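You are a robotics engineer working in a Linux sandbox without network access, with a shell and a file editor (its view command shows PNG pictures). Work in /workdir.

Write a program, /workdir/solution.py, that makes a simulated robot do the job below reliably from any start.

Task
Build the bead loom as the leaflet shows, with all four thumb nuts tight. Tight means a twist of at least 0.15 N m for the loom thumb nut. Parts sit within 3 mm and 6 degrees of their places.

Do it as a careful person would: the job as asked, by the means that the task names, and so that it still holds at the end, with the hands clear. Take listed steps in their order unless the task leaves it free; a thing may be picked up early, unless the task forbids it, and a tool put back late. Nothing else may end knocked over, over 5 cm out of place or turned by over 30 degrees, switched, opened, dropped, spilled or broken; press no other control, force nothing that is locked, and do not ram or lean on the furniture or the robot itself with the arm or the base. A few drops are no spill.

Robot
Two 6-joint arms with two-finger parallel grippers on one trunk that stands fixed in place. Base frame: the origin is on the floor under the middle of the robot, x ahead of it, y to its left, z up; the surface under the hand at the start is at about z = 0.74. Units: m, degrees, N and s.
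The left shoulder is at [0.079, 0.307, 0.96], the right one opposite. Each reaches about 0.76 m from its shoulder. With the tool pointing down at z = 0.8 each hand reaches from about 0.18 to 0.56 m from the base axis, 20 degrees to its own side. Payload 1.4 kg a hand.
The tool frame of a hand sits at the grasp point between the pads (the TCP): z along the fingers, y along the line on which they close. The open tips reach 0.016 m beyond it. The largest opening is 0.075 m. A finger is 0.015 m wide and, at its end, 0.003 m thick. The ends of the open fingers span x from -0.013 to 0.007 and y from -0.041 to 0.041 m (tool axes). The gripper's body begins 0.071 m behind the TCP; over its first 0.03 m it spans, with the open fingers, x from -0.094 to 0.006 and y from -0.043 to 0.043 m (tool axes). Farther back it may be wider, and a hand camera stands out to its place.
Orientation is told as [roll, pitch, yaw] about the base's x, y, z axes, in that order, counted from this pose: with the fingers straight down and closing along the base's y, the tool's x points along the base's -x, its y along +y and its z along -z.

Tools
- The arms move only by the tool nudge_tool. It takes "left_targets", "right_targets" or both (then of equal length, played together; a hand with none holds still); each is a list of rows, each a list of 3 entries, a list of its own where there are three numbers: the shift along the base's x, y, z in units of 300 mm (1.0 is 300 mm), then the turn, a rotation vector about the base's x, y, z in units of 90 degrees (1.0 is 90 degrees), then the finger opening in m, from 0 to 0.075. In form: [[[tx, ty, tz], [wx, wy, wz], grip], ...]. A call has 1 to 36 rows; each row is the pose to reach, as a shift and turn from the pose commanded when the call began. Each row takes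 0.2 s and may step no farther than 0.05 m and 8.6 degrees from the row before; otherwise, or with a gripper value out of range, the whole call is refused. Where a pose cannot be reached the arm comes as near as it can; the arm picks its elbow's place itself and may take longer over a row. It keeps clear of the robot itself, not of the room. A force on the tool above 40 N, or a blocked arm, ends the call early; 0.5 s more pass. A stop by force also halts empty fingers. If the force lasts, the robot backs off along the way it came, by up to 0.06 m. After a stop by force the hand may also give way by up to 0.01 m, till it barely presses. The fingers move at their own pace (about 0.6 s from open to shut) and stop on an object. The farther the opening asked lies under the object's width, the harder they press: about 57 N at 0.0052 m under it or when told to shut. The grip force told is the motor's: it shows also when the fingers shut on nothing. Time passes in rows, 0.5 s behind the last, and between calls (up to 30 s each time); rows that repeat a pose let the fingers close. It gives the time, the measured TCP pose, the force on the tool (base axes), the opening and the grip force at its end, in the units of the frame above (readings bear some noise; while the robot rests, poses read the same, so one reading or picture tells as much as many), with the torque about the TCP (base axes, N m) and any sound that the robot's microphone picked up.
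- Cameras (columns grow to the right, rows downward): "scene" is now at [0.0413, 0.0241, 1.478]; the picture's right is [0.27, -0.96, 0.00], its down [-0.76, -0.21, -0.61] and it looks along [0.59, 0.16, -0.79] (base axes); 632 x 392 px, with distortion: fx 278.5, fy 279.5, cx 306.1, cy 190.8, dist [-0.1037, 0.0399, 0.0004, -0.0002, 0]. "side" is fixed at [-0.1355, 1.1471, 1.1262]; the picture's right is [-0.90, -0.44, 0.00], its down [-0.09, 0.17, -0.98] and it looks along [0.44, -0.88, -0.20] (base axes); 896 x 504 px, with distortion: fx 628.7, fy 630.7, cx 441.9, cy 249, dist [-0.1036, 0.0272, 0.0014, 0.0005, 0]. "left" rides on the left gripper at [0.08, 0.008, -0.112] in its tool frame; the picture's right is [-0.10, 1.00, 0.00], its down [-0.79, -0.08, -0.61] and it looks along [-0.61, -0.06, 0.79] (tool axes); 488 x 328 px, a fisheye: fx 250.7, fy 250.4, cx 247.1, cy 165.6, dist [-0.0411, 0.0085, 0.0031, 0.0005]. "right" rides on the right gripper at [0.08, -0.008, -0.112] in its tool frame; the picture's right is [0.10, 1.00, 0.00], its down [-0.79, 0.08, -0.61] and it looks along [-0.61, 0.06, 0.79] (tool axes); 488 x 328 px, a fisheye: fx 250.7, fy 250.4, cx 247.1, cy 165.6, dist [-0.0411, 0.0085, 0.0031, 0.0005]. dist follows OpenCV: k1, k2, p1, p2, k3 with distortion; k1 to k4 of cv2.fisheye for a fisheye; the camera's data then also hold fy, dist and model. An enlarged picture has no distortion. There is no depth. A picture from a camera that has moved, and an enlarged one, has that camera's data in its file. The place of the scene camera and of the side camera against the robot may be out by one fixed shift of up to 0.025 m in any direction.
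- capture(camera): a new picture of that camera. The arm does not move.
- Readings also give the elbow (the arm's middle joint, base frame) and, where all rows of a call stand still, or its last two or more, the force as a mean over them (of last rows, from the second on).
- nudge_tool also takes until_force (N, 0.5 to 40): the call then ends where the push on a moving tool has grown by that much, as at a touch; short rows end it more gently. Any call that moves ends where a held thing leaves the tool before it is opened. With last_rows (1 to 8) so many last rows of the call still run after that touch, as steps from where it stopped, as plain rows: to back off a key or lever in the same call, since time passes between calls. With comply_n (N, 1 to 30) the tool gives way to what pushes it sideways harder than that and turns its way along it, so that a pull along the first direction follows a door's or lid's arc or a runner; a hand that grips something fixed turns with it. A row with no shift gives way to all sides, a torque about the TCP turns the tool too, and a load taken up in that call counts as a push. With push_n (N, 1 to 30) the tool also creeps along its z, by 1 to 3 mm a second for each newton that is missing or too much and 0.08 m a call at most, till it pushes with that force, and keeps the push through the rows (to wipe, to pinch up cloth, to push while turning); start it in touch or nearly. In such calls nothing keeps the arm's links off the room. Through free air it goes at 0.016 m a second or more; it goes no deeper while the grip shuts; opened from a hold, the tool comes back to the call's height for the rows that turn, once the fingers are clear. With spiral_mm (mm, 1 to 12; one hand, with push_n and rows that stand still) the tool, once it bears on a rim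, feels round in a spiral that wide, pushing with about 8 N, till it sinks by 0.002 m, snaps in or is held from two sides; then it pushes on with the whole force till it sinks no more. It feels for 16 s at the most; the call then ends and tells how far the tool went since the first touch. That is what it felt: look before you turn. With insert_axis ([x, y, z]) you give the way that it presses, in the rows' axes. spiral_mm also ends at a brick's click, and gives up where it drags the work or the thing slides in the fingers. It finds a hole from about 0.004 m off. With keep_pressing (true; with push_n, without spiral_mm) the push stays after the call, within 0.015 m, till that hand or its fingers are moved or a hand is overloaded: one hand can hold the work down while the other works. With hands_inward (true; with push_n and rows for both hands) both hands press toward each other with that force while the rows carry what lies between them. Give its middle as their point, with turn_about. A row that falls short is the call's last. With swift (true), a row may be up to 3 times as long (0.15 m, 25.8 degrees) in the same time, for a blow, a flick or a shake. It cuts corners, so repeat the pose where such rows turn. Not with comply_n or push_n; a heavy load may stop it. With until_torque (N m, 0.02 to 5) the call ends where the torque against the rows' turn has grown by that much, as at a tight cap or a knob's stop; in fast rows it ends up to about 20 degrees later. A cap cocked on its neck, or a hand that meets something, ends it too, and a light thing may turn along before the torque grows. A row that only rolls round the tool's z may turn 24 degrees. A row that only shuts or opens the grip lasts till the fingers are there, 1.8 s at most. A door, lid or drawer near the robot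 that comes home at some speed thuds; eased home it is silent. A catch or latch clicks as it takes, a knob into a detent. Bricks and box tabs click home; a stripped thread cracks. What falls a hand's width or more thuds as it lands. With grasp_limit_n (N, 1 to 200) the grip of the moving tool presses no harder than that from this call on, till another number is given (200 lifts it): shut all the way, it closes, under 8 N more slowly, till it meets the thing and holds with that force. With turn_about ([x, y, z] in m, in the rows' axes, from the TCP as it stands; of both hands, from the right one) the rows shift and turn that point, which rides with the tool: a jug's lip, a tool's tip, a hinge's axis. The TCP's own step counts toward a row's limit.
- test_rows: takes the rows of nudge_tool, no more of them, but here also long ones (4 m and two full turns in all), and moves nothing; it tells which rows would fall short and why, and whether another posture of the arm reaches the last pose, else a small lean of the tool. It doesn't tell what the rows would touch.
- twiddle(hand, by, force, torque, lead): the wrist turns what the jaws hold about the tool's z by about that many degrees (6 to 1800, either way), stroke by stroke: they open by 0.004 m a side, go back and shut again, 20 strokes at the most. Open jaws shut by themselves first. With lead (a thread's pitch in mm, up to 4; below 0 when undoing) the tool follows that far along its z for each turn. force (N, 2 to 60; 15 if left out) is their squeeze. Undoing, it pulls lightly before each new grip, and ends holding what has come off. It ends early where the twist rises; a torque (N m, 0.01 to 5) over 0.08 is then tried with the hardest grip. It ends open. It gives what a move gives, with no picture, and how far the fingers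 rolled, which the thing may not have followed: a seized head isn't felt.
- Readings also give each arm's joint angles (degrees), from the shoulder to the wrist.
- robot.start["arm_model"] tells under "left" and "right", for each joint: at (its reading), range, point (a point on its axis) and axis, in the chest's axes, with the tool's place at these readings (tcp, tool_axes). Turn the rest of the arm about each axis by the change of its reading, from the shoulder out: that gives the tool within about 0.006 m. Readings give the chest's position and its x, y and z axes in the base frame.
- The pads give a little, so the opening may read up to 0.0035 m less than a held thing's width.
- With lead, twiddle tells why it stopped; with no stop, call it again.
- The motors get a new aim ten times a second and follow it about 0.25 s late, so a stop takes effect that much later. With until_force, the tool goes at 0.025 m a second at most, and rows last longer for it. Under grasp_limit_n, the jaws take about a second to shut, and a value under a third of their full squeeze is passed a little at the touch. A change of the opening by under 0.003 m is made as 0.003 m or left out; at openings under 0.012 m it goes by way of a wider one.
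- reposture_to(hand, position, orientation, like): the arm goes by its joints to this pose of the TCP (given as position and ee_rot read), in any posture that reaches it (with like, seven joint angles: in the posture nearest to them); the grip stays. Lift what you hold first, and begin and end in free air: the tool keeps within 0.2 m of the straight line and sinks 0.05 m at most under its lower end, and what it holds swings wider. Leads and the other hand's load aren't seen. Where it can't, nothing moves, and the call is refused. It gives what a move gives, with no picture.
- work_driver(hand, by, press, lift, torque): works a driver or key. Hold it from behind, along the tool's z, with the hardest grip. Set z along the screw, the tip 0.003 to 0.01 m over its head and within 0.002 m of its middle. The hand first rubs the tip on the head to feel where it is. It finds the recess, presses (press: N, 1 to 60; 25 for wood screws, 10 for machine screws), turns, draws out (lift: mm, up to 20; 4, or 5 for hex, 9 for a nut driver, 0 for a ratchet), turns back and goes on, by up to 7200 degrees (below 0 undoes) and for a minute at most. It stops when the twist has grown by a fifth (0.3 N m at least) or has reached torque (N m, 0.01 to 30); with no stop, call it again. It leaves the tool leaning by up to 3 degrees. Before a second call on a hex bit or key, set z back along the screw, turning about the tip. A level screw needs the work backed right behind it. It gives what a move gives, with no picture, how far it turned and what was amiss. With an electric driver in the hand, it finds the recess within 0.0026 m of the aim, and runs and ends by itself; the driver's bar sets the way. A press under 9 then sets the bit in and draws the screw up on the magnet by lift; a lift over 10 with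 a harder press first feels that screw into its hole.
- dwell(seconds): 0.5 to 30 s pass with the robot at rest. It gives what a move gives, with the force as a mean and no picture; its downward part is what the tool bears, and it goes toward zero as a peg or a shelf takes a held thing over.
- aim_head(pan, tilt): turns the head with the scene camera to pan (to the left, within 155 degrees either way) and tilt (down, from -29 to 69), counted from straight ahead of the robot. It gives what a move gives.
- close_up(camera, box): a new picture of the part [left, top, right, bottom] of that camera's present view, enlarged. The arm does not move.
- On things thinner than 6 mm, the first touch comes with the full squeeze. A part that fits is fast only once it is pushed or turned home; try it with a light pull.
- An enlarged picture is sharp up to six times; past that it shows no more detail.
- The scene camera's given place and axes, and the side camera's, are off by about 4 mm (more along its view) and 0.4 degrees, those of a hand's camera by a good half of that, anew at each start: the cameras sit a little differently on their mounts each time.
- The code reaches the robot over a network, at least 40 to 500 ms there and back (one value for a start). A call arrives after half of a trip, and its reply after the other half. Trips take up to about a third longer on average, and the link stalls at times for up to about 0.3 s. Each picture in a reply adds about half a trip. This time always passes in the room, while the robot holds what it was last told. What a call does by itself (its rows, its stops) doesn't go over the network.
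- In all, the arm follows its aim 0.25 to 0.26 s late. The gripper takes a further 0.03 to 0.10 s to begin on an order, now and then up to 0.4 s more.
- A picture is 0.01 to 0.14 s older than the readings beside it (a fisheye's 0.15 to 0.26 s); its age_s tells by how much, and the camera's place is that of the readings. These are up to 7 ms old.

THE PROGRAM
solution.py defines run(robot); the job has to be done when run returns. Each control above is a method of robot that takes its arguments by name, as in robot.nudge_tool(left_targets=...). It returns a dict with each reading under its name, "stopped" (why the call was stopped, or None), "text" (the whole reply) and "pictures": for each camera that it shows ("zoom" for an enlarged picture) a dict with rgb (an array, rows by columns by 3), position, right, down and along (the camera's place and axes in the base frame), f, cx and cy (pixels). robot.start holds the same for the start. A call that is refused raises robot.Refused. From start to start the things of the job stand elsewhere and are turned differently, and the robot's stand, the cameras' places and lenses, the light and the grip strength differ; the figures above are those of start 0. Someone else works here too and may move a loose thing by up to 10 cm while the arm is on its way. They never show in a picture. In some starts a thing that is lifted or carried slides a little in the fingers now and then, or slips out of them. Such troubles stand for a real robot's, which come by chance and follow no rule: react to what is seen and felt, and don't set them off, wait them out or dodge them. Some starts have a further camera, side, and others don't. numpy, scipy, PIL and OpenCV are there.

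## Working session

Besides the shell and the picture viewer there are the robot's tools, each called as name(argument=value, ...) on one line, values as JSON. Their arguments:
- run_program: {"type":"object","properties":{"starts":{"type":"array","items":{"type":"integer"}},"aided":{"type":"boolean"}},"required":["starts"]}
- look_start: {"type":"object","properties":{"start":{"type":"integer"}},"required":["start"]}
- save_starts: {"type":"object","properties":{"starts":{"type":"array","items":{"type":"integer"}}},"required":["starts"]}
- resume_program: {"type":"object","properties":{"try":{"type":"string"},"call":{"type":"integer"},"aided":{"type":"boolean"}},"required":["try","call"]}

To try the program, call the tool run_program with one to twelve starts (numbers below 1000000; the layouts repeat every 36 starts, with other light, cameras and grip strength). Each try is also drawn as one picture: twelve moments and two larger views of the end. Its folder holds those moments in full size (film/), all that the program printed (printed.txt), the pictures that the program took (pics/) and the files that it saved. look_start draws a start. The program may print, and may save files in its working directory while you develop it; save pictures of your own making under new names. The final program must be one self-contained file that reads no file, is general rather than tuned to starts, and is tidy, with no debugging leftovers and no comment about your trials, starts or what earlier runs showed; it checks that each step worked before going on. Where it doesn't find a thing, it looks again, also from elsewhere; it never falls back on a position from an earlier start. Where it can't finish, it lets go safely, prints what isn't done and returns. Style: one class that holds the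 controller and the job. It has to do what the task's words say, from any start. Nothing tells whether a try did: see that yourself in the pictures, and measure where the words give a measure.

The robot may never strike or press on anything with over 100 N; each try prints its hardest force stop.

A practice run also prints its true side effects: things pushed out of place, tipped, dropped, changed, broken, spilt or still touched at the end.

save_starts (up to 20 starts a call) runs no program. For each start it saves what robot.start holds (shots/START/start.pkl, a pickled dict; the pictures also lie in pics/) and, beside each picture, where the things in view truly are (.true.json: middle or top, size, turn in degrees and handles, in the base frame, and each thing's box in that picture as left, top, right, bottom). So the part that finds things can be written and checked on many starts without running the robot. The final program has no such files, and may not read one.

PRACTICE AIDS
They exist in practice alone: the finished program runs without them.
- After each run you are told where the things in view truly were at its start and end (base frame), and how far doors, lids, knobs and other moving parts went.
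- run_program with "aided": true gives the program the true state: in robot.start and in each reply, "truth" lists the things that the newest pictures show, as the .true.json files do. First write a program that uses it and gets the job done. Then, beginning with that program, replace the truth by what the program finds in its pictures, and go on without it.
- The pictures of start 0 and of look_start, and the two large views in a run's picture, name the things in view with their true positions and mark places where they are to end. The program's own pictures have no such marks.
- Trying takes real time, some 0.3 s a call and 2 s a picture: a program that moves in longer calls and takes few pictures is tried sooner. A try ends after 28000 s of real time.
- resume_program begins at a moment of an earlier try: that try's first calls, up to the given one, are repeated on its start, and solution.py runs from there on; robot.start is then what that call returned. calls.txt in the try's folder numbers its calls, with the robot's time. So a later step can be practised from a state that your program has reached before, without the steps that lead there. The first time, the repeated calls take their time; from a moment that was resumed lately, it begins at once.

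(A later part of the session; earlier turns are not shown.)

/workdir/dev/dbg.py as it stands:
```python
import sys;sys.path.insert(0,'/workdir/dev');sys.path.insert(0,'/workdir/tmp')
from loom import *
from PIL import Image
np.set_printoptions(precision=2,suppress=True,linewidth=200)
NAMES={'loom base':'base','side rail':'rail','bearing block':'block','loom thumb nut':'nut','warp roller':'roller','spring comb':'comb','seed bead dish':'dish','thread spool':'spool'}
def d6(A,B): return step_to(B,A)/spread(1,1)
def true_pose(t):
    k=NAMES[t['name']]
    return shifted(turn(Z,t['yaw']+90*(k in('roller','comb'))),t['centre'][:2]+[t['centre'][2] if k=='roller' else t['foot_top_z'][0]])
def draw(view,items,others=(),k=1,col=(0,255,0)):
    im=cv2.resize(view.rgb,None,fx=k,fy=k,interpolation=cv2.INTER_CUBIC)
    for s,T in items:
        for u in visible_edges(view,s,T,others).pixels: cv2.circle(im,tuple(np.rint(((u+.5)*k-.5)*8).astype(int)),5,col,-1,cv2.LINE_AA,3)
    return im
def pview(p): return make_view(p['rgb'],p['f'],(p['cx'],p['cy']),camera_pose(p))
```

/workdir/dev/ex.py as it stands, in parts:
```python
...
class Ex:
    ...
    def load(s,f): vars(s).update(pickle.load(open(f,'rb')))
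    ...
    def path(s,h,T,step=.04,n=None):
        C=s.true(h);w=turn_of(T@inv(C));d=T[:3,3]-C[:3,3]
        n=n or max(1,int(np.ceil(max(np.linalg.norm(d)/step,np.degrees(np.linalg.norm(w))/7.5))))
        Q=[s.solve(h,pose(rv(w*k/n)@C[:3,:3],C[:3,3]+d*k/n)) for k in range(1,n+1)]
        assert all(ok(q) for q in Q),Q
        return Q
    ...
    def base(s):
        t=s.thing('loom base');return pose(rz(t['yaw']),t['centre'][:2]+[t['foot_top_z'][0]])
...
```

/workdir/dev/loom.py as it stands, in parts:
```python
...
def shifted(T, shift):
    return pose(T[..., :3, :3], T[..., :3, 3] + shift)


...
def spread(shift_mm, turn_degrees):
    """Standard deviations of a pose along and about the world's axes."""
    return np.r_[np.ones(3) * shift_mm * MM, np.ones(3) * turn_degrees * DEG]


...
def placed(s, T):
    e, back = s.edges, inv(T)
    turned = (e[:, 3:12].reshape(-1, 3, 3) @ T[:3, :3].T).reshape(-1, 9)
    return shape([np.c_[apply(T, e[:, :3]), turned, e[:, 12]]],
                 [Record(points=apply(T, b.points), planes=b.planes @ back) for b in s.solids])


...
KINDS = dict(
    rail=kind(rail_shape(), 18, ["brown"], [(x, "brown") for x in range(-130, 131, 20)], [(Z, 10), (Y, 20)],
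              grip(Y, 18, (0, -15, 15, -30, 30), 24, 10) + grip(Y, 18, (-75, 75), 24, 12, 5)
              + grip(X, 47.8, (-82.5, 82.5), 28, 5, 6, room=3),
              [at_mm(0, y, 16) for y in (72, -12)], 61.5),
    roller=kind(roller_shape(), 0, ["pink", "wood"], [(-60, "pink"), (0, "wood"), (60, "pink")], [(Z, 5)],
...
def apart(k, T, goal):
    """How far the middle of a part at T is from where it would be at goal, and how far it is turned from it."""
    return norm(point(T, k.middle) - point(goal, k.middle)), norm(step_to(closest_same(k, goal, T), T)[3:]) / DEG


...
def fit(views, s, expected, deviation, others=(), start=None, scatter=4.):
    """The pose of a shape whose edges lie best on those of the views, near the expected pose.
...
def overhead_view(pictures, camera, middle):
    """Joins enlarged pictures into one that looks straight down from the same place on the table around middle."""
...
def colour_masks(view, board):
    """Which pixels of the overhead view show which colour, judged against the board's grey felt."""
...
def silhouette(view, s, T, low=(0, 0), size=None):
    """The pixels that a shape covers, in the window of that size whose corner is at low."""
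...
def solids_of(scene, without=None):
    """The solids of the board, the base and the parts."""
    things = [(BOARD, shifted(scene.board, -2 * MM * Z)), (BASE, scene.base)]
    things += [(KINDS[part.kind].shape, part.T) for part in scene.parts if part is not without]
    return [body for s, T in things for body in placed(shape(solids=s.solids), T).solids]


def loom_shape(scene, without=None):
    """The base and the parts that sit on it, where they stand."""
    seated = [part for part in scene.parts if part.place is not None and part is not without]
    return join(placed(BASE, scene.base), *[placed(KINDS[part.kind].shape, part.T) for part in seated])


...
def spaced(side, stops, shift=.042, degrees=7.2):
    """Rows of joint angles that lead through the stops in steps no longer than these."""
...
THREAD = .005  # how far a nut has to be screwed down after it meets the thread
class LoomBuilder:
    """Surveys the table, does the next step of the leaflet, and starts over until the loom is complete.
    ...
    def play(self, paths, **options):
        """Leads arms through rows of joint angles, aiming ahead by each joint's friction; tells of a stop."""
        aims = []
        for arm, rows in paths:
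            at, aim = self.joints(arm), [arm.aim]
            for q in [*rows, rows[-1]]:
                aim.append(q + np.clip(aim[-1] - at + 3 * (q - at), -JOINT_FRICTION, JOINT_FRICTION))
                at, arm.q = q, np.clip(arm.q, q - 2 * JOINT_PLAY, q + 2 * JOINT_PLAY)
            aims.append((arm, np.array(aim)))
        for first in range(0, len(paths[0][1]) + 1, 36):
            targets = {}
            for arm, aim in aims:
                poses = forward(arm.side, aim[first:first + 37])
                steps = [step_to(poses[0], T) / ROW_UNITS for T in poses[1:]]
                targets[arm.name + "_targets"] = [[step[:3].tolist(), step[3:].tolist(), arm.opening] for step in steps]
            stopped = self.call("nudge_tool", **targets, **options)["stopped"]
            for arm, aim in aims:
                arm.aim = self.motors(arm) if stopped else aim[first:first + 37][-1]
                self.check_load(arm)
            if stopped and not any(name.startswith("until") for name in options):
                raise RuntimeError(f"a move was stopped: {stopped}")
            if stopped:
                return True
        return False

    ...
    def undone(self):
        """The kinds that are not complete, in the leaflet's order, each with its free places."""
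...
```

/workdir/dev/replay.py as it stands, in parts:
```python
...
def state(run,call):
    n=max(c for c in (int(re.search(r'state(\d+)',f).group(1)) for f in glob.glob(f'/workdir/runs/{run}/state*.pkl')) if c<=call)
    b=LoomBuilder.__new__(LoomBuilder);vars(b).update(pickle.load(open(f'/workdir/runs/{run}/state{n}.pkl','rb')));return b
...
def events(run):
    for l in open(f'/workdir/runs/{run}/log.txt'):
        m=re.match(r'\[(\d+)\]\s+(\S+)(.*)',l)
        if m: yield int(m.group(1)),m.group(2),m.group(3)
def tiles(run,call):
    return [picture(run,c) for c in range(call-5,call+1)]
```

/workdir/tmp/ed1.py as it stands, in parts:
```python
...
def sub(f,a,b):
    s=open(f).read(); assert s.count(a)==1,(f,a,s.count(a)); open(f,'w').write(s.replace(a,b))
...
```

```bash
cd /workdir; cat dev/debug.py; cat dev/replay.py | head -80
```

```text
# ============================================================ DEV ONLY
import sys, pickle, time, os, traceback, json
from PIL import Image
np.set_printoptions(precision=1, suppress=True, linewidth=200)
_cfg = json.load(open('/workdir/dev/cfg.json'))
_fits = []
_fit = fit
def fit(views, s, expected, deviation, others=(), start=None, scatter=4.):
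    r = _fit(views, s, expected, deviation, others, start, scatter)
    if hasattr(views[0], 'q'):
        _fits.append((Record(**vars(views[0])), s, expected, others, r))
    return r
def _draw(view, items, im=None, col=(0, 255, 0)):
    im = view.rgb.copy() if im is None else im
    for s, T, others in items:
        for u in visible_edges(view, s, T, others).pixels:
            cv2.circle(im, tuple(int(v) for v in np.rint(u * 8)), 5, col, -1, cv2.LINE_AA, 3)
    return im
def _d(A, B): return step_to(A, B) / spread(1, 1)
_sits = sits
def sits(k, T, goal):
    r = _sits(k, T, goal)
    with open('log.txt', 'a') as f: print('[0]   sits', r, (point(T, k.middle) - point(goal, k.middle)) * 1000, _d(closest_same(k, goal, T), T)[3:], file=f)
    return r
class Done(BaseException): pass
if _cfg.get('plans'): PATIENCE, STEPS = 60, 110
class Debug(LoomBuilder):
    n = 0; steps = 0; last = None
    def log(self, *a):
        with open('log.txt', 'a') as f: print(f'[{self.n}]', *a, file=f)
    def call(self, control, **kw):
        before = self.reading
        r = super().call(control, **kw); self.n += 1
        if control == 'nudge_tool':
            for a in self.arms:
                rows = kw.get(a.name + '_targets')
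                if rows:
                    with open('motion.txt', 'a') as f: print(self.n, a.side, int(bool(r['stopped']) or 'push_n' in kw), int(a.load is not None), len(rows), *np.round(np.r_[rows[-1][0], rows[-1][1]], 6).tolist(), *r[a.name + '_position'], *r[a.name + '_ee_rot'], *r[a.name + '_wrist_force'], file=f)
        if r.get('truth'): self.truth = r['truth']
        if r.get('stopped'): self.log('  stop', {k: v for k, v in kw.items() if 'targets' not in k}, r['stopped'][:60])
        if 'spiral_mm' in kw: self.log('  spiral', [l for l in r['text'].split('\n') if not l.startswith(('left_', 'right_', 'chest', 'head', 't:'))])
        return r
    def shot(self, tag, first):
        if not _fits: return ''
        groups = {}
        for f in _fits: groups.setdefault(id(f[1]), []).append(f)
        out = []; im = self.last[1] if self.last and self.last[0] == self.n else None
        for fs in groups.values():
            v, s, e, o, r = max(fs, key=lambda f: f[4].gain)
            im = _draw(v, [(s, r.T, o)], im, (0, 255, 0) if tag == 'world' else (255, 0, 0))
            out.append(f's{r.score:.2f} n{r.count:.0f} {_d(e, r.T)}')
        self.last = (self.n, im); Image.fromarray(im).save(f'v{self.n:04d}.jpg', quality=90); _fits.clear()
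        self.log('  ' + tag, *out)
    def take_bearings(self, arm, view, *a, **k):
        self.shot('held', 0); ok = super().take_bearings(arm, view, *a, **k); self.shot('world', 0); return ok
    def find_near(self, *a):
        try: return super().find_near(*a)
        finally: self.shot('near', 0)
    def study_load(self, arm, s):
        try: return super().study_load(arm, s)
        finally: self.shot('held', 0)
    def find_mount(self, arm):
        super().find_mount(arm); self.shot('mount', 0)
    def calibrate_arm(self, arm):
        super().calibrate_arm(arm); self.log('error', arm.name, arm.error)
    def settle(self, arm, goal, *a, **k):
        n = self.n; super().settle(arm, goal, *a, **k); self.log('  settle', self.n - n, _d(goal, self.tool(arm)))
    def feel(self, arm, goal, *a):
        left = super().feel(arm, goal, *a)
        self.log('  feel', f'{left*1000:.1f}', _d(goal, self.tool(arm)), self.reading[arm.name + '_wrist_force']); return left
    def grip(self, arms, opening, **k):
        super().grip(arms, opening, **k)
        if opening == 0: self.log('  shut', [self.width(a) for a in arms])
    def play(self, paths, **k):
        r = super().play(paths, **k)
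        f = sys._getframe(1)
        if f.f_code.co_name == 'dip':
            L = f.f_back.f_locals; a = paths[0][0]; d = (L['height']() - L['entry']) * 1000
            self.log('  dip' if 'i' in L else '  gauge', L.get('i', L.get('side')), 'in' if d < -2.5 else 'ON', f'{d:.1f}', ((point(self.tool(a) @ a.load.T, L['k'].middle) - point(L['goal'], L['k'].middle)) * 1000)[:2], self.reading[a.name + '_wrist_force'])
        if 'until_torque' in k:
            a = paths[0][0]; self.log('  stroke', k['until_torque'], int(np.abs(paths[0][1] - self.joints(a)).sum(1).argmin()), '/', len(paths[0][1]), self.reading[a.name + '_moment'], self.reading[a.name + '_wrist_force'])
        return r
    def carry(self, part, move):
        if np.isfinite(move.cost):
            k = KINDS[part.kind]; T = move.start @ k.grasps.tools[move.grasp]; G = move.goal @ k.grasps.tools[move.grasp]
            self.log('CARRY', part.kind, part.T[:3, 3] * 1000, '->', move.place if move.place is not None else move.goal[:3, 3] * 1000, move.arm.name,
                     f'cost {move.cost:.1f} tilt {angle(T[:3,2],-Z):.0f} grasp', k.grasps.tools[move.grasp][:3, 3] * 1000, 'q', joints_for(move.arm, T).round(), joints_for(move.arm, G).round())
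        super().carry(part, move)
    PLANS = [dict(fail=['rail1', 'dish1', 'nut1'], drop=['roller1', 'comb2', 'block1', 'block4', 'nut3', 'spool1']),
             dict(fail=['roller1', 'spool1', 'block1'], drop=['comb1', 'block3', 'nut1', 'nut4', 'dish1']),
             dict(fail=['comb1', 'nut2'], drop=['roller2', 'block2', 'block4', 'nut1', 'nut4', 'spool1']),
             dict(fail=['rail1', 'block2'], drop=['comb2', 'block1', 'nut2', 'nut4', 'dish1'])]
    def seat(self, arm, goal, place, room):
        global DIPS
        if not hasattr(self, 'counts'):
            self.counts, self.skips, self.row = {}, {}, 0
            self.plan = dict(fail=[], drop=[])
            if _cfg.get('plans'): self.plan = self.PLANS[int(norm(np.array([[0.1794, 0.4731, 1.0815, 0.1856, -0.4629, 1.1329], [0.204, 0.4367, 1.0808, 0.2385, -0.2412, 1.0823], [0.2079, 0.4314, 1.1184, 0.2435, -0.2341, 1.0823], [0.2011, 0.4376, 1.0816, 0.2412, -0.2377, 1.0822]]) - np.r_[self.robot.start['pictures']['left']['position'], self.robot.start['pictures']['right']['position']], axis=1).argmin())]
        kind = arm.load.part.kind; real = DIPS; self.counts[kind] = self.counts.get(kind, 0) + 1; tag = f'{kind}{self.counts[kind]}'
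        if tag in self.plan['drop']:
            self.travel(arm, shifted(goal, Z * (KINDS[kind].entry + .018)) @ inv(arm.load.T))
            self.log('DROP', tag, place); load, arm.load = arm.load, None
            self.grip([arm], self.width(arm) + .006); self.grip([arm], 0); arm.load = load; self.check_load(arm)
        if tag in self.plan['fail']: DIPS = 0; self.log('FORCED', tag)
        try: return super().seat(arm, goal, place, room)
        finally: DIPS = real
    def undone(self):
        out = []
        for name, free in super().undone():
            n = getattr(self, 'skips', {}).get(name, 0)
            if name == 'nut': free = [p for p in free if any(q.kind == 'block' and q.place == p for q in self.scene.parts)] if getattr(self, 'skips', {}).get('block') else free
            if len(free) > n or name == 'nut' and len(self.tight) < sum(p.kind == 'nut' and p.place is not None for p in self.scene.parts): out.append((name, free))
        return out
    def bring_base(self):
        self.log('BASE', self.scene.base[:3, 3] * 1000); super().bring_base()
    def tighten(self, nut):
        self.log('TIGHTEN', nut.place); super().tighten(nut)
    def zoom(self, camera, window):
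        p = super().zoom(camera, window)
        if camera == 'scene': self.pics = (getattr(self, 'pics', []) + [p])[-6:]
        return p
    def survey(self):
        if self.steps and getattr(self, 'resumed', False): self.resumed = False; return
        old = list(self.scene.parts) if self.scene else []
        super().survey(); S = self.scene; v = overhead_view(self.pics, S.head, S.middle)
        Image.fromarray(_draw(v, [(BASE, S.base, solids_of(S)[len(BOARD.solids) + len(BASE.solids):])] + [(KINDS[p.kind].shape, p.T, solids_of(S, p)) for p in S.parts])).save(f's{self.n:04d}.jpg', quality=88)
        self.log('SURVEY t', round(self.reading['t']), len(S.parts), 'base', S.base[:3, 3] * 1000, (Rotation.from_matrix(S.base[:3, :3]).as_euler('xyz', degrees=True)),
                 'gone', [(p.kind, p.place) for p in old if not any(p is q for q in S.parts)],
                 'new', [f'{p.kind}{p.T[:3,3]*1000}m{p.merit:.2f}' for p in S.parts if old and not any(p is q for q in old)])
        self.steps += 1
        pickle.dump({k: v for k, v in vars(self).items() if k not in ('robot', 'reading', 'pics', 'last')}, open(f'state{self.n}.pkl', 'wb'))
        if self.steps > _cfg.get('steps', 99) or self.undone() and self.undone()[0][0] == _cfg.get('until') or self.troubles >= _cfg.get('troubles', 99): raise Done()
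    troubles = 0
    shoved = False
    def shove(self):
        global plan_base
        S = self.scene; rng = np.random.default_rng(int(abs(self.robot.start['left_position'][0] * 1e4 + self.robot.start['right_position'][1] * 1e5)))
        stage = rng.choice([4, 8, 10, 12, 13, 14, 14, 15]); n = sum(p.place is not None for p in S.parts)
        if self.shoved or n < stage or len(self.tight) < sum(p.place is not None and p.kind == 'nut' for p in S.parts): return False
        self.shoved = True; side = rng.choice([-1, 1])
        for d in ((.06, .03 * side), (.06, -.03 * side), (.06, 0), (.04, 0)):
            goal = shifted(turn(Z, 90 * np.sign(S.base[1, 0]) + 5 * side), [S.base[0, 3] + d[0], S.base[1, 3] + d[1], BOARD_TOP])
            sweep = footprint(BASE, [S.base, goal], .012) & ~footprint(BASE, [S.base], .004)
            if not any(sweep[cells_of(apply(p.T, KINDS[p.kind].shape.edges[::3, :3]))].any() for p in S.parts if p.place is None):
                self.log('SHOVE', n, goal[:3, 3] * 1000); real = plan_base; plan_base = lambda scene: Record(goal=goal, sweep=sweep, in_way=[])
                try: self.bring_base()
                finally: plan_base = real
                return True
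        return False
    def advance(self):
        name = self.undone()[0][0]
        try: _cfg.get('shove') and self.shove() or super().advance(); self.row = 0
        except Exception as e:
            self.row = getattr(self, 'row', 0) + 1 + ('no loose' in str(e))
            if _cfg.get('plans') and self.row >= 4 and hasattr(self, 'skips'): self.skips[name] = self.skips.get(name, 0) + 1; self.row = 0; self.log('SKIP', name)
            self.troubles += 1
            self.log('SETBACK', repr(e)[:200])
            if not isinstance(e, RuntimeError): self.log(traceback.format_exc())
            raise
def run(robot):
    if robot.start.get('pictures') and robot.start['t'] == 0: d = Debug(robot)
    else:
        d = Debug.__new__(Debug); vars(d).update(pickle.load(open(_cfg['state'], 'rb')))
        d.robot, d.reading, d.resumed, d.steps, d.troubles = robot, robot.start, True, 1, 0
        if 'left_position' not in d.reading: d.reading = robot.dwell(seconds=.5); d.n += 1
        vars(d.scene).setdefault('phantoms', [])
        for a in d.arms: vars(a).setdefault('q', d.motors(a))
    try: d.build()
    except Done: pass
    import resource; d.log('END', resource.getrusage(0).ru_maxrss // 1024, 'MB', round(time.process_time()), 's cpu')
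from dbg import *
import pickle,glob,json,re
def picture(run,call):
    calls=[int(l.split()[0]) for l in open(f'/workdir/runs/{run}/calls.txt') if 'close_up' in l]
    f=sorted(glob.glob(f'/workdir/runs/{run}/pics/*_zoom.png'),key=lambda f:int(f.split('/')[-1].split('_')[0]))[calls.index(call)]
    p=json.load(open(f[:-3]+'json'));p['rgb']=np.array(Image.open(f).convert('RGB'));return p
def state(run,call):
    n=max(c for c in (int(re.search(r'state(\d+)',f).group(1)) for f in glob.glob(f'/workdir/runs/{run}/state*.pkl')) if c<=call)
    b=LoomBuilder.__new__(LoomBuilder);vars(b).update(pickle.load(open(f'/workdir/runs/{run}/state{n}.pkl','rb')));return b
def hand_view(b,arm,run,call,width):
    b.zoom=lambda c,w: picture(run,call);b.reading={arm.name+'_grip_width':width};return b.look(arm,None)
def events(run):
    for l in open(f'/workdir/runs/{run}/log.txt'):
        m=re.match(r'\[(\d+)\]\s+(\S+)(.*)',l)
        if m: yield int(m.group(1)),m.group(2),m.group(3)
def tiles(run,call):
    return [picture(run,c) for c in range(call-5,call+1)]
```

```bash
cd /workdir; cat src/b_parts.py; cat src/c_match.py
```

```text
# ---------------------------------------------------------------------------------------- parts
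# Each part's x runs along its length and its z points up as it sits in the loom.

STUDS = [(x, y) for y in (72, -12) for x in (-94, 94)]
PEG, RING = (-40, -60), (36, -60)
BOARD_LENGTH, BOARD_WIDTH, BOARD_TOP, TABLE_TOP = .78, .30, .75, .74


def base_shape():
    ring = lathe([(31, 16), (26.4, 16), (26.4, 22.6), (23.4, 22.6), (23.4, 16), (0, 16)], 2, (*RING, 0), (2, 3), False)
    return join(brick(150, 92, 4.3, 16, 3), ring, pin(*PEG, 16, 53, 3), *[pin(x, y, 16, 77.5, 2.4) for x, y in STUDS])


def rail_shape():
    half = [(140, 0), (140, 36), (117.6, 36), (117.6, 18), (106.4, 18), (106.4, 36),
            (58.6, 36), (58.6, 20), (45.4, 20), (45.4, 36)]
    spans = [(-140, 140, 18), (-106.4, 106.4, 20), (-45.4, 45.4, 36)]
    spans += [(side * a, side * b, 36) for side in (-1, 1) for a, b in ((117.6, 140), (58.6, 106.4))]
    return join(prism(half + [(-x, z) for x, z in half[::-1]], 9, 3),
                shape(solids=[box((a, b), (-9, 9), (0, top)) for a, b, top in spans]),
                *[join(hole(side * 94, 36, 2.9), pin(side * 130, 0, 36, 45, 2.4)) for side in (-1, 1)])


def roller_shape():
    half = [(13, 30.5), (12, 31.5), (5, 31.5), (5, 53.5), (12.6, 53.5), (14.6, 55.5), (14.6, 63.5),
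            (12.6, 65.5), (0, 65.5)]
    return placed(lathe([(r, -z) for r, z in half[::-1]] + half, 2), turn(Y, 90))


def comb_shape():
    outline = [(-32, 0), (32, 0), (32, 8), (54, 8), (54, 34), (-54, 34), (-54, 8), (-32, 8)]
    spring = lathe([(0, -30), (3.7, -30), (3.7, 30), (0, 30)], 3)
    return join(prism(outline, 6, 2), placed(spring, at_mm(0, 0, 37.4) @ turn(Y, 90)),
                shape(solids=[box((-54, 54), (-6, 6), (8, 34)), box((-32, 32), (-6, 6), (0, 34))]))


def block_shape():
    return join(brick(27, 9, 0, 12, 1.5), *[hole(x, z, 2.9, up) for x in (-18, 18) for z, up in ((12, 1), (0, -1))])


def nut_shape():
    body = lathe([(0, 0), (6.3, 0), (6.3, 4.5), (9.7, 4.5), (10.8, 5.4), (10.8, 13.1), (9.7, 14), (0, 14)], 1)
    return join(body, hole(0, 14, 2.6), hole(0, 0, 2.6, -1))


def dish_shape():
    return lathe([(0, 0), (22, 0), (22, 20), (19, 20), (19, 3), (0, 3)], 2)


def spool_shape():
    body = lathe([(0, 0), (15, 0), (15, 2.5), (11.5, 2.5), (11.5, 29.5), (15, 29.5), (15, 32), (0, 32)], 1.5)
    return join(body, hole(0, 32, 3.7), hole(0, 0, 3.7, -1))


def finger_points():
    """Points on the finger that lies toward the tool's +y, counted from its inner face."""
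    points = []
    for z in (16.5, 13, 9, 4, -2, -9, -16, -23, -30, -38, -46, -55):
        back = np.interp(z, (-55, -30, 16.5), (-94, -39, -9))
        thickness = np.interp(z, (-55, -40, -12, 16.5), (25, 19, 7.2, 3))
        points += [(x, y, z) for x in np.linspace(back, 6, int((6 - back) / 9) + 2) for y in (0, thickness)]
    return np.array(points) * MM


def body_points():
    """Points on the gripper's body, its camera and the wrist."""
    palm = [(x, y, -69) for x in np.linspace(-96, 8, 10) for y in np.linspace(-45, 45, 8)]
    wrist = [(x, y, z) for x in (-96, -44, 8) for y in (-45, 0, 45) for z in (-100, -135, -170, -210)]
    rod = [(x, y, -112) for x in (25, 40, 55) for y in (-12, 0, 12)]
    camera = [(80 + .79 * up - .61 * ahead, y, .61 * up + .79 * ahead - 112)
              for up in (-14, 0, 14) for ahead in (-22, -10, 2, 13) for y in (-22, -11, 0, 11, 22)]
    return np.array(palm + wrist + rod + camera) * MM


FINGER, BODY = finger_points(), body_points()
FINGERTIP = np.array([-1.5, 0, 16.5]) * MM
PAD = np.array([(x, 0, z) for x in range(-8, 6, 2) for z in np.arange(15.5, 0, -2)]) * MM


def hand_points(opening):
    """Points on the whole hand in the tool's frame, for one opening or a list of them."""
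    finger = FINGER + np.asarray(opening)[..., None, None] / 2 * Y
    return np.concatenate([finger, finger * [1, -1, 1], np.broadcast_to(BODY, finger.shape[:-2] + BODY.shape)], -2)


def hand_solids(opening):
    """What the hand hides from a camera, with a margin."""
    outline = [(-11, 18.5, 5), (8.5, 18.5, 5), (8.5, -62, 30), (-66, -62, 30)]
    fingers = [solid([(x, side * (opening / 2 / MM + y), z) for x, z, outer in outline for y in (-1.2, outer)])
               for side in (-1, 1)]
    return shape(solids=fingers + [box((-100, 12), (-60, 60), (-130, -62))])


def finger_edges(opening):
    """The edges of the fingers that the hand's own camera sees."""
    corners = np.array([(-38.8, 0, -30), (-8.9, 0, 16.1), (4.4, 0, 17), (6.1, 2.2, 16.2), (6.1, 7.2, -12),
                        (6.2, 18.85, -40)]) + Y * (opening / 2 / MM + .4)
    return shape([edge(a * flip, b * flip, X, -Z, .6) for flip in ([1, 1, 1], [1, -1, 1])
                  for a, b in zip(corners, corners[1:])])


def grip(axis, width, xs, z, depth, cost=0., room=7):
    """Ways to close the fingers along axis on the points (x, 0, z), their tips up to depth beyond them."""
    return [(axis, width * MM, np.array([x, 0, z]) * MM, depth * MM, cost + abs(x) / 60, room * MM) for x in xs]


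def inside(s, points):
    """Which points lie in one of the shape's solids."""
    result = np.zeros(points.shape[:-1], bool)
    for body in s.solids:
        near = ((points > body.points.min(0)) & (points < body.points.max(0))).all(-1)
        result[near] |= (points[near] @ body.planes[:, :3].T + body.planes[:, 3] < 0).all(-1)
    return result


def grasps_of(outline, grips):
    """All tool poses in the part's frame for these grips, with enough pad on the part and the hand clear of it."""
    rows = []
    for axis, width, centre, depth, cost, room in grips:
        attitudes = turn(axis, np.arange(0, 360, 5)) @ aligning(Y, axis)
        hand = np.vstack([hand_points(width + 1.5 * MM), hand_points(width + 2 * room)])
        for shallower, extra in ((0, 0), (2, .15), (4, .5), (5.5, 1.3)):
            tools = shifted(attitudes, centre) @ pose(position=Z * (depth - shallower * MM) - FINGERTIP)
            holds = inside(outline, apply(tools, PAD)).sum(-1) >= 5
            clear = ~inside(outline, apply(tools, hand)).any(-1)
            rows += [(T, width, room, cost + extra) for T in tools[holds & clear]]
    tools, widths, rooms, costs = (np.array(column) for column in zip(*rows))
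    return Record(tools=tools, widths=widths, rooms=rooms, costs=costs)


def kind(outline, middle, colours, probes, rests, grips, places, entry, round_about=None, two_sided=False):
    """All that is known of one kind of part.

    middle: the height of its middle. probes: places along x and the colour that shows there.
    rests: the ways that it can lie, each one move from the one before, as the direction of the part
    that points up and the lean from which it rights itself. places: where such parts sit on the base;
    entry: how far above that it begins to engage. same: the turns that leave it looking the same.
    """
    middle = Z * middle * MM
    same = turn(Z, np.arange(0, 360, 15 if round_about is Z else 180))
    if round_about is X:
        same = (same[:, None] @ turn(X, np.arange(0, 360, 15))).reshape(-1, 4, 4)
    if two_sided:
        same = np.vstack([same, same @ pose(position=2 * middle) @ turn(X, 180)])
    return Record(shape=outline, middle=middle, colours=colours, probes=probes, rests=rests, places=places,
                  grasps=grasps_of(outline, grips), entry=entry * MM, round_about=round_about, same=same,
                  size=norm(outline.edges[:, :3] - middle, axis=1).max())


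def crosswise(x, z):
    """The two places of a part that lies across the rails."""
    return [at_mm(side * x, 30, z) @ turn(Z, 90) for side in (-1, 1)]


BOARD = join(brick(390, 150, -10, -2, 6), brick(387, 147, -2, 0, 6))
LEAFLET = placed(brick(212, 1.5, 0, 300, 6), turn(X, -30))
BASE = base_shape()
NUT_OVER = at_mm(0, 0, 18.5) @ turn(X, 180)  # turns a nut over and leaves its wide part in place

# In the order of the leaflet's steps.
KINDS = dict(
    rail=kind(rail_shape(), 18, ["brown"], [(x, "brown") for x in range(-130, 131, 20)], [(Z, 10), (Y, 20)],
              grip(Y, 18, (0, -15, 15, -30, 30), 24, 10) + grip(Y, 18, (-75, 75), 24, 12, 5)
              + grip(X, 47.8, (-82.5, 82.5), 28, 5, 6, room=3),
              [at_mm(0, y, 16) for y in (72, -12)], 61.5),
    roller=kind(roller_shape(), 0, ["pink", "wood"], [(-60, "pink"), (0, "wood"), (60, "pink")], [(Z, 5)],
                grip(Y, 26, (0, -18, 18), 0, 10) + grip(Y, 29.2, (-59.5, 59.5), 0, 10, 1.5),
                crosswise(112, 39), 25, round_about=X),
    comb=kind(comb_shape(), 20, ["wood"], [(x, "wood") for x in range(-48, 49, 12)], [(Z, 0), (X, 0), (Y, 20)],
              grip(Y, 12, (0, -18, 18), 24, 9) + grip(Y, 12, (-42, 42), 22, 9, 1) + grip(Z, 26, (-45, 45), 21, 4, 1),
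              crosswise(52, 28), 24),
    block=kind(block_shape(), 6, ["white"], [(x, "white") for x in (-24, -8, 0, 8, 24)], [(Z, 25), (Y, 10), (X, 0)],
               grip(Y, 18, (0, -8, 8, -17, 17), 6, 4) + grip(X, 54, [0], 6, 4, .4) + grip(X, 54, [0], 9, 2, 1.5)
               + grip(Z, 12, (0, -17, 17), 6, 6) + grip(Z, 12, (0, -10, 10), 6, -2, 1.5) + grip(Z, 12, [0], 6, -8, 3),
               [at_mm(x, y, 52) for y in (72, -12) for x in (-112, 112)], 25.5, two_sided=True),
    nut=kind(nut_shape(), 8, ["brass"], [(0, "brass")], [(Z, 22), (unit(X + Z), 0), (X, 12), (-Z, 20)],
             grip(Y, 21, [0], 9.5, 6) + grip(Y, 21, [0], 7, 3, .6),
             [at_mm(x, y, 64) for x, y in STUDS], 13.5, round_about=Z),
    dish=kind(dish_shape(), 10, ["teal"], [(0, "teal")], [(Z, 25), (X, 5), (-Z, 25)], grip(Y, 44, [0], 14.5, 4),
              [at_mm(*RING, 16)], 7, round_about=Z),
    spool=kind(spool_shape(), 16, ["white", "purple"], [(0, "purple")], [(Z, 20), (X, 20)], grip(Y, 30, [0], 16, 12),
               [at_mm(*PEG, 16)], 37, round_about=Z, two_sided=True))


def closest_same(k, goal, T):
    """Of the poses that look like goal, the one whose attitude is closest to that of T."""
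    options = goal @ k.same
    goal = options[(options[:, :3, :3] * T[:3, :3]).sum((1, 2)).argmax()]
    if k.round_about is not None:
        goal = goal @ turn(k.round_about, step_to(goal, T)[3:] @ goal[:3, :3] @ k.round_about / DEG)
    return goal


def apart(k, T, goal):
    """How far the middle of a part at T is from where it would be at goal, and how far it is turned from it."""
    return norm(point(T, k.middle) - point(goal, k.middle)), norm(step_to(closest_same(k, goal, T), T)[3:]) / DEG


def sits(k, T, goal):
    """Whether a part at T is so far into the place goal that it will drop the rest of the way."""
    off = point(T, k.middle) - point(goal, k.middle)
    return off[2] < np.clip(k.entry / 4, .0036, .006) and norm(off[:2]) < .0045 and apart(k, T, goal)[1] < 8


def rest_of(k, T):
    """The number of the rest that the pose is nearest to."""
    return int(np.argmax([((T @ k.same)[:, 2, :3] @ up).max() for up, _ in k.rests]))


# ----------------------------------------------------------------------------- fitting outlines
# A view is a picture without distortion: rgb, f, centre, the camera's pose T, and tone, which is the
# log of brightness and colour, or NaN where nothing is seen.

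def camera_pose(picture):
    u, _, vt = np.linalg.svd(np.array([picture["right"], picture["down"], picture["along"]]).T)
    return pose(u @ vt, picture["position"])


def make_view(rgb, f, centre, T):
    mix = np.array([[.3, .5, .2], [1.2, -1.2, 0], [.5, .5, -1]], np.float32)
    tone = cv2.GaussianBlur(np.log(rgb.astype(np.float32) + 20) @ mix.T, (0, 0), .8)
    return Record(rgb=rgb, tone=tone, f=f, centre=np.array(centre, float), T=T)


def project(view, points):
    c = (points - view.T[:3, 3]) @ view.T[:3, :3]
    return c[..., :2] / np.maximum(c[..., 2:], 1e-3) * view.f + view.centre


def unproject(view, pixels, z):
    """Where the rays through these pixels reach the height z."""
    flat = (np.asarray(pixels, float) - view.centre) / view.f
    rays = np.concatenate([flat, np.ones_like(flat[..., :1])], -1) @ view.T[:3, :3].T
    return view.T[:3, 3] + rays * (z - view.T[2, 3]) / rays[..., 2:]


def hidden(points, eye, solids, margin):
    """Which points lie behind one of the solids, grown by margin, as seen from eye."""
    result = np.zeros(len(points), bool)
    for body in solids:
        gap = points @ body.planes[:, :3].T + body.planes[:, 3] - margin
        rate = (eye - points) @ body.planes[:, :3].T
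        t = -gap / np.where(np.abs(rate) < 1e-12, 1e-12, rate)
        enters, leaves = np.where(rate < 0, t, 0).max(1), np.where(rate >= 0, t, 1).min(1)
        result |= np.maximum(enters, 0) < np.minimum(leaves, 1)
    return result


def in_line_of_sight(view, s, T, solids):
    """Those of the solids that could hide some of the shape."""
    pixels = project(view, apply(T, s.edges[::7, :3]))
    low, high = pixels.min(0) - 40, pixels.max(0) + 40
    spans = [project(view, body.points) for body in solids]
    return [body for body, u in zip(solids, spans) if (u.min(0) < high).all() and (u.max(0) > low).all()]


def visible_edges(view, s, T, others=(), most=400):
    """Evenly spaced edge samples that show: their points, pixels, and directions along and across."""
    e, eye = s.edges, point(inv(T), view.T[:3, 3])
    rays = unit(eye - e[:, :3])
    faces1, faces2 = (rays * e[:, 6:9]).sum(1), (rays * e[:, 9:12]).sum(1)
    e = e[np.where(e[:, 12] > 0, faces1 * faces2 < 0, np.maximum(faces1, faces2) > .05)]
    points = apply(T, e[:, :3])
    pixels = project(view, points)
    steps = project(view, points + e[:, 3:6] @ T[:3, :3].T) - pixels
    in_view = (pixels > 3).all(1) & (pixels < np.array(view.tone.shape[1::-1]) - 4).all(1)
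    length = np.cumsum(norm(steps, axis=1) * in_view)
    i = np.flatnonzero(np.diff(np.floor(length / max(3, length.max(initial=0) / most)), prepend=0))
    i = i[~hidden(e[i, :3], eye, s.solids, -.9 * MM)]
    i = i[~hidden(points[i], view.T[:3, 3], others, -1 * MM)]
    along = unit(steps[i])
    return Record(points=points[i], pixels=pixels[i], along=along, across=along[:, ::-1] * [-1, 1], count=len(i))


def edge_strength(view, edges, reach):
    """How clearly (0 to 1) the picture has a matching edge at each offset across each sample."""
    offsets = np.arange(-reach - 1, reach + 2)[:, None, None] * edges.across[:, None, None]
    grid = edges.pixels[:, None, None] + offsets + np.array([[-2], [0], [2]]) * edges.along[:, None, None]
    tone = cv2.remap(view.tone, grid.astype(np.float32).reshape(edges.count, -1, 2), None, cv2.INTER_LINEAR,
                     borderMode=cv2.BORDER_REPLICATE).reshape(edges.count, -1, 3, 3)
    across = norm((tone[:, 2:] - tone[:, :-2]).mean(2), axis=-1) / 2
    along = norm(tone[:, 1:-1, 2] - tone[:, 1:-1, 0], axis=-1) / 4
    strength = np.fmax(across - along, 0)
    return strength / (strength + .07)


def shares(edges):
    """Weights under which samples that fall on the same edge of the picture count once together."""
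    squares = cdist(edges.pixels, edges.pixels, "sqeuclidean")
    return 1 / (np.exp(-squares / 6) * (edges.along @ edges.along.T) ** 2).sum(1)


def pixel_rates(view, edges, pivot):
    """How far each sample moves across its edge for a step of the shape's pose."""
    c = (edges.points - view.T[:3, 3]) @ view.T[:3, :3]
    depth = -(edges.across * c[:, :2]).sum(1) / c[:, 2]
    rates = np.c_[edges.across, depth] * view.f / c[:, 2:] @ view.T[:3, :3].T
    return np.c_[rates, np.cross(edges.points - pivot, rates)]


def fit(views, s, expected, deviation, others=(), start=None, scatter=4.):
    """The pose of a shape whose edges lie best on those of the views, near the expected pose.

    Many trial poses, scattered by some pixels about start, climb the edge strength together.
    deviation is a spread or an information matrix. The score is the mean strength of the edges,
    and gain how much more strength they gather than chance would give.
    """
    T = expected if start is None else start
    prior = np.diag(deviation ** -2.) if deviation.ndim == 1 else deviation
    random = np.random.default_rng(0)
    screens = [in_line_of_sight(view, s, T, others) for view in views]
    for wide in [scatter] * (scatter > 2) + [min(scatter, 2), 0]:
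        reach = int(3 * wide + 5)
        shown = [(view, visible_edges(view, s, T, screen)) for view, screen in zip(views, screens)]
        shown = [(view, edges) for view, edges in shown if edges.count]
        n = sum(edges.count for _, edges in shown)
        if n < 8:
            return Record(T=T, score=0., gain=0., count=n, information=prior)
        J = np.vstack([pixel_rates(view, edges, T[:3, 3]) for view, edges in shown])
        weights = np.concatenate([shares(edges) for _, edges in shown])
        strength = np.vstack([edge_strength(view, edges, reach) for view, edges in shown]) * weights[:, None]
        JJ, home = (J[:, :, None] * J[:, None]).reshape(n, 36), step_to(T, expected)
        cloud = np.linalg.cholesky(inv(J.T @ J / n / (wide ** 2 / 3 + 1e-6) + prior))
        steps = random.standard_normal((40 if wide else 1, 6)) @ cloud.T
        steps[0] = 0
        rows = np.arange(n) * (2 * reach + 1)
        for blur in (2, 1.3, .8) if wide > 2 else (1.2, .7) if wide else (.6,):
            smooth = gaussian_filter1d(strength, blur, axis=1, mode="nearest")
            smooth, slope = smooth.ravel(), np.gradient(smooth, axis=1).ravel()
            for _ in range(6):
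                offset = np.clip(steps @ J.T + reach, 0, 2 * reach - 1e-6)
                i, part = offset.astype(int) + rows, offset % 1
                value = smooth[i] + (smooth[i + 1] - smooth[i]) * part
                pull = (slope[i] + (slope[i + 1] - slope[i]) * part) @ J / 2 + (home - steps) @ prior
                information = (value @ JJ).reshape(-1, 6, 6) / (2 * blur ** 2 + 3) + prior
                steps = steps + 1.5 * np.linalg.solve(information, pull[..., None])[..., 0]
        gains = value.sum(1) - (((steps - home) @ prior) * (steps - home)).sum(1)
        best = gains.argmax()
        T = moved(T, steps[best])
    return Record(T=T, score=value[best].sum() / (weights.sum() + 5), gain=gains[best] - strength.mean() * n,
                  count=weights.sum(), information=information[best])


def unevenness(view, s, T, middle, size):
    """How much the picture around middle varies within the areas that the shape's edges mark off.

    Unlike a fit's score, this grows with each edge of the picture that the pose leaves unexplained.
    It is measured twice: with the pixels on the edges shared out among the areas, and with them set apart.
    """
    centre, half = project(view, middle), int(1.2 * size * view.f / norm(middle - view.T[:3, 3])) + 3
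    tone = cv2.getRectSubPix(view.tone, (2 * half + 1,) * 2, centre.tolist())
    looks = np.dstack([tone, np.log(np.hypot(*np.gradient(tone, axis=(0, 1))).sum(-1) + .01) / 5])
    edges, overall = visible_edges(view, s, T), np.cov(looks.reshape(-1, 4).T)
    strokes = np.rint((edges.pixels[:, None] - centre + half + edges.along[:, None] * [[-3], [3]]) * 8).astype(np.int32)
    totals = np.zeros(2)
    for thickness in (1, 2):
        blank = cv2.polylines(np.ones(tone.shape[:2], np.uint8), strokes, False, 0, thickness, shift=3)
        areas = cv2.connectedComponents(blank, connectivity=4)[1]
        if thickness == 1:
            areas = areas[tuple(distance_transform_edt(areas == 0, return_distances=False, return_indices=True))]
        for area in np.unique(areas):
            own = looks[areas == area] - looks[areas == area].mean(0)
            scatter = (own.T @ own + 6 * overall) / (len(own) + 6) + np.eye(4) * .015 ** 2
            totals[thickness - 1] += len(own) * np.linalg.slogdet(scatter)[1]
    return totals / areas.size


def edge_maps(view, scale):
    """Edge strength in twelve directions, in a picture that is smaller by scale."""
    kept = vars(view).setdefault("maps", {})
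    if scale not in kept:
        small = cv2.resize(view.tone, None, fx=1 / scale, fy=1 / scale, interpolation=cv2.INTER_AREA)
        small = cv2.GaussianBlur(small, (0, 0), .5)
        gx, gy = cv2.Sobel(small, -1, 1, 0) / 8, cv2.Sobel(small, -1, 0, 1) / 8
        xx, xy, yy = (gx * gx).sum(-1), (gx * gy).sum(-1), (gy * gy).sum(-1)
        maps = []
        for a in np.arange(0, 180, 15) * DEG:
            c, s = np.float32(np.cos(a)), np.float32(np.sin(a))
            across = np.abs(c * c * xx + 2 * c * s * xy + s * s * yy)
            g = np.fmax(np.sqrt(across) - 2 * np.sqrt(np.abs(xx + yy - across)), 0) ** 2
            g = g / (g + .03 ** 2)
            maps.append(g - .7 * cv2.blur(g, (9, 9)))
        kept[scale] = np.array(maps)
    return kept[scale]


def slide(view, s, poses, reach, others=(), scale=2):
    """Each pose shifted across the view, by reach pixels at most, to where it matches best; best first."""
    maps, r = edge_maps(view, scale), int(reach / scale) + 1
    others = in_line_of_sight(view, s, poses[0], others)
    shown = [(T, visible_edges(view, s, T, others, 150)) for T in poses]
    shown = [(T, edges, np.rint((edges.pixels + .5) / scale - .5).astype(int)) for T, edges in shown if edges.count]
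    if not shown:
        return [(0., poses[0])]
    every = np.vstack([cells for _, _, cells in shown])
    low, high = np.maximum(every.min(0) - r, 0), every.max(0) + r + 1
    patch = np.pad(maps[:, low[1]:high[1], low[0]:high[0]], ((0, 0), (r, r + 1), (r, r + 1)))
    windows = np.lib.stride_tricks.sliding_window_view(patch, (2 * r + 1, 2 * r + 1), (1, 2))
    found = []
    for T, edges, cells in shown:
        ways = np.rint(np.arctan2(edges.across[:, 1], edges.across[:, 0]) / DEG / 15).astype(int) % 12
        total = windows[ways, cells[:, 1] - low[1], cells[:, 0] - low[0]].sum(0)
        total = cv2.GaussianBlur(total, (0, 0), .7) / (edges.count + 10)
        row, column = np.unravel_index(total.argmax(), total.shape)
        depth = (edges.points.mean(0) - view.T[:3, 3]) @ view.T[:3, 2]
        shift = view.T[:3, :2] @ [column - r, row - r] * scale * depth / view.f
        found.append((total.max(), shifted(T, shift)))
    return sorted(found, key=lambda match: -match[0])
```

```bash
cd /workdir; cat tmp/ed1.py; cat tmp/u7.py; cat build.py; cat tmp/det.sh; ls runs | tr '\n' ' ' | cut -c1-1500; df -h /workdir | tail -1
```

```text
import re
def sub(f,a,b):
    s=open(f).read(); assert s.count(a)==1,(f,a,s.count(a)); open(f,'w').write(s.replace(a,b))
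def between(f,a,b,new):
    s=open(f).read(); i=s.index(a); j=s.index(b,i); open(f,'w').write(s[:i]+new+s[j:])
F,E,B,D,A,C='src/f_robot.py','src/e_plan.py','src/b_parts.py','src/d_scene.py','src/a_geom.py','src/c_match.py'
import sys;sys.path.insert(0,'dev')
from replay import *
import time
np.set_printoptions(precision=1,suppress=True,linewidth=200)
def draw(view, items, im=None, col=(0, 255, 0)):
    im = view.rgb.copy() if im is None else im
    for s, T, others in items:
        for u in visible_edges(view, s, T, others).pixels:
            cv2.circle(im, tuple(int(v) for v in np.rint(u * 8)), 5, col, -1, cv2.LINE_AA, 3)
    return im
def resurvey(run,before,call,lost):
    b=state(run,before);S=b.scene
    if lost is not None:
        p=min(S.parts,key=lambda p:norm(p.T[:3,3]*1000-lost));S.parts=[q for q in S.parts if q is not p]
    v=overhead_view(tiles(run,call),S.head,S.middle);old=list(S.parts);t=time.time()
    cl=follow_loom(v,S);S.parts=[p for p in S.parts if still_there(v,S,p,cl)];add_new_parts(v,S)
    print(run,call,f'{time.time()-t:.0f}s clarity {cl:.2f}',S.base[:3,3]*1000,Rotation.from_matrix(S.base[:3,:3]).as_euler('xyz',degrees=True))
    for p in S.parts:
        if not any(p is q for q in old): print('  ',p.kind,point(p.T,KINDS[p.kind].middle)*1000,p.T[:3,2],f'{p.score:.2f} {p.merit:.2f}')
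    return b,v,draw(v,[(BASE,S.base,solids_of(S)[len(BOARD.solids)+len(BASE.solids):])]+[(KINDS[p.kind].shape,p.T,solids_of(S,p)) for p in S.parts])
if __name__=='__main__':
    b,v,im=resurvey('034_start60',304,318,[554.7,188.3,750.3]);Image.fromarray(im).crop((380,230,1112,718)).save('tmp/o.png')
    S=b.scene;p=S.parts[-1];m=plan_move(b.arms,S,p,[0],loom_zone(S.base));print(m.cost,getattr(m,'place',0),KINDS['rail'].grasps.widths[m.grasp])
"""python3 build.py [final] [key=value ...]  -> dev/loom.py, solution.py"""
import glob,sys,json
s=''.join(open(f).read() for f in sorted(glob.glob('/workdir/src/*.py'))).rstrip()+'\n'
open('/workdir/dev/loom.py','w').write(s)
if 'final' in sys.argv: open('/workdir/solution.py','w').write(s)
elif 'debug' in sys.argv:
    cfg={k:(int(v) if v.isdigit() else v) for k,v in (a.split('=') for a in sys.argv[1:] if '=' in a)}
    open('/workdir/solution.py','w').write(s+open('/workdir/dev/debug.py').read().replace("json.load(open('/workdir/dev/cfg.json'))",repr(cfg)))
cd /workdir;export OMP_NUM_THREADS=1 OPENBLAS_NUM_THREADS=1;python3 tmp/s4.py 0 1 2 3 4 5 6 7 > tmp/o1.txt & python3 tmp/s4.py 8 9 13 15 16 17 18 19 > tmp/o2.txt; wait; cat tmp/o1.txt tmp/o2.txt
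002_start0 003_start0 004_start0 005_start0 006_start0 006_start1 006_start13 006_start16 006_start7 006_start9 007_start15 007_start17 007_start18 007_start19 007_start2 007_start3 007_start4 007_start5 007_start6 007_start8 008_start0 009_start0 009_start9 010_start0 011_start0 012_start0 013_start0 014_start0 015_start0 016_start0 017_start0 018_start0 019_start0 019_start2 019_start3 019_start5 020_start0 020_start1 020_start3 020_start4 020_start5 020_start6 020_start7 020_start8 021_start0 021_start5 022_start0 023_start1 023_start5 024_start13 024_start16 024_start19 024_start3 024_start4 024_start5 024_start8 024_start9 025_start19 026_start0 027_start0 028_start9 029_start10 029_start11 029_start12 029_start14 029_start15 029_start17 029_start18 029_start19 030_start10 030_start15 031_start14 032_start20 032_start21 032_start22 032_start23 032_start24 032_start25 032_start39 032_start41 032_start45 032_start47 032_start50 032_start51 033_start36 033_start38 033_start42 033_start44 033_start49 033_start50 033_start52 033_start54 033_start55 033_start59 033_start61 033_start77 034_start48 034_start53 034_start57 034_start60 035_start48 035_start53 035_start57 035_start60 
/dev/vda        252G   12G   70G  15% /
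```

```bash
cd /workdir; cp -r src tmp/src_c12a; cat > tmp/e12a.py <<'EOF'
exec(open('tmp/ed1.py').read())
sub(F,'''            aims.append((arm, np.array(aim)))
        for first in range(0, len(paths[0][1]) + 1, 36):
''','''            aim = np.array(aim)
            aims.append((arm, aim if "swift" in options else np.vstack([aim[0], spaced(arm.side, aim, .049, 8.4)])))
        for first in range(0, len(aims[0][1]) - 1, 36):
''')
EOF
python3 tmp/e12a.py; python3 build.py
cat > tmp/v1.py <<'EOF'
import sys;sys.path.insert(0,'dev')
from replay import *
out=[]
for run in sys.argv[2:]:
    for call,tag,rest in events(run):
        if tag!='SURVEY' or call<50: continue
        try:
            b=state(run,call);S=b.scene
            v=overhead_view(tiles(run,call),S.head,S.middle)
        except Exception as e: print(run,call,e);continue
        u=LoomBuilder.undone(b)
        if not u: continue
        loom=fit([v],placed(loom_shape(S),inv(S.base)),S.base,spread((4,4,.7),(.7,1.5,2)));cl=loom.score
        masks=colour_masks(v,S.board)
        names=list(KINDS);i=names.index(u[0][0])
        for name in names[max(i-1,0):i+1]:
            k=KINDS[name];mask=np.any([masks[c] for c in k.colours],axis=0)
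            for place in range(len(k.places)):
                there=[p for p in S.parts if p.kind==name and p.place==place]
                T=there[0].T if there else shifted(S.base@k.places[place],THREAD*(name=='nut')*Z)
                f=fit([v],k.shape,T,spread((1.5,1.5,1),1.5),solids_of(S,there[0] if there else None),scatter=2)
                cov=np.zeros(mask.shape,bool)
                own=silhouette(v,k.shape,T)
                out.append((run,call,name,place,bool(there),f.score,cl,f.gain,f.count,mask[own].mean(),*apart(k,f.T,T)))
pickle.dump(out,open(sys.argv[1],'wb'))
EOF
export OMP_NUM_THREADS=1 OPENBLAS_NUM_THREADS=1
time (python3 tmp/v1.py tmp/v1a.pkl 033_start36 033_start38 033_start42 033_start44 033_start49 033_start50 035_start48 035_start53 & python3 tmp/v1.py tmp/v1b.pkl 033_start52 033_start54 033_start55 033_start59 033_start61 033_start77 035_start57 035_start60; wait) 2>&1 | tail
```

```text
real	3m33.618s
user	6m24.049s
sys	0m27.990s
```

```bash
cd /workdir; cat > tmp/v2.py <<'EOF'
import pickle,numpy as np
np.set_printoptions(precision=2,suppress=True,linewidth=200)
R=pickle.load(open('tmp/v1a.pkl','rb'))+pickle.load(open('tmp/v1b.pkl','rb'))
for name in 'rail roller comb block nut dish spool'.split():
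    for there in (True,False):
        r=[x for x in R if x[2]==name and x[4]==there and x[0].startswith('033')]
        s=np.array([x[5]/x[6] for x in r]);c=np.array([x[9] for x in r])
        print(name,there,len(r),'score',np.percentile(s,[0,5,50,95,100]),'colour',np.percentile(c,[0,5,50,95,100]))
print()
for x in R:
    if x[0].startswith('035') and not x[4] and x[5]/x[6]>.6: print(x[0],x[1],x[2],x[3],f'{x[5]/x[6]:.2f} col {x[9]:.2f} off {x[10]*1000:.1f} {x[11]:.1f}')
EOF
python3 tmp/v2.py | awk '{k=$1 $3 $4; if (NR<16 || c[k]++<3) print}'
```

```text
rail True 68 score [0.92 0.94 0.99 1.07 1.11] colour [0.43 0.46 0.53 0.75 0.81]
rail False 88 score [0.07 0.07 0.09 0.23 0.25] colour [0. 0. 0. 0. 0.]
roller True 89 score [0.85 0.87 0.91 0.99 1.01] colour [0.8  0.82 0.84 0.85 0.86]
roller False 41 score [0.17 0.18 0.2  0.24 0.27] colour [0.41 0.41 0.5  0.62 0.65]
comb True 161 score [0.93 0.97 1.03 1.09 1.12] colour [0.5  0.51 0.65 0.74 0.77]
comb False 57 score [0.21 0.25 0.29 0.33 0.35] colour [0.28 0.3  0.41 0.56 0.63]
block True 575 score [0.86 0.94 1.05 1.15 1.22] colour [0.44 0.49 0.67 0.92 0.96]
block False 173 score [0.3  0.32 0.42 0.45 0.49] colour [0.02 0.03 0.04 0.06 0.07]
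nut True 301 score [0.97 1.01 1.06 1.15 1.21] colour [0.06 0.76 0.84 0.88 0.9 ]
nut False 207 score [0.14 0.15 0.19 0.22 0.27] colour [0. 0. 0. 0. 0.]
dish True 10 score [1.02 1.05 1.1  1.16 1.18] colour [0.59 0.61 0.72 0.8  0.8 ]
dish False 12 score [0.57 0.58 0.75 0.84 0.86] colour [0. 0. 0. 0. 0.]Traceback (most recent call last):
  File "/workdir/tmp/v2.py", line 8, in <module>
    print(name,there,len(r),'score',np.percentile(s,[0,5,50,95,100]),'colour',np.percentile(c,[0,5,50,95,100]))
                                    ~~~~~~~~~~~~~^^^^^^^^^^^^^^^^^^^
    return _quantile_unchecked(
        a, q, axis, out, overwrite_input, method, keepdims, weights)
    return _ureduce(a,
                    func=_quantile_ureduce_func,
    ...<5 lines>...
                    overwrite_input=overwrite_input,
                    method=method)
    r = func(a, **kwargs)
    result = _quantile(arr,
                       quantiles=q,
    ...<2 lines>...
                       out=out,
                       weights=wgt)
    slices_having_nans = np.isnan(arr[-1, ...])
                                  ~~~^^^^^^^^^
IndexError: index -1 is out of bounds for axis 0 with size 0
```

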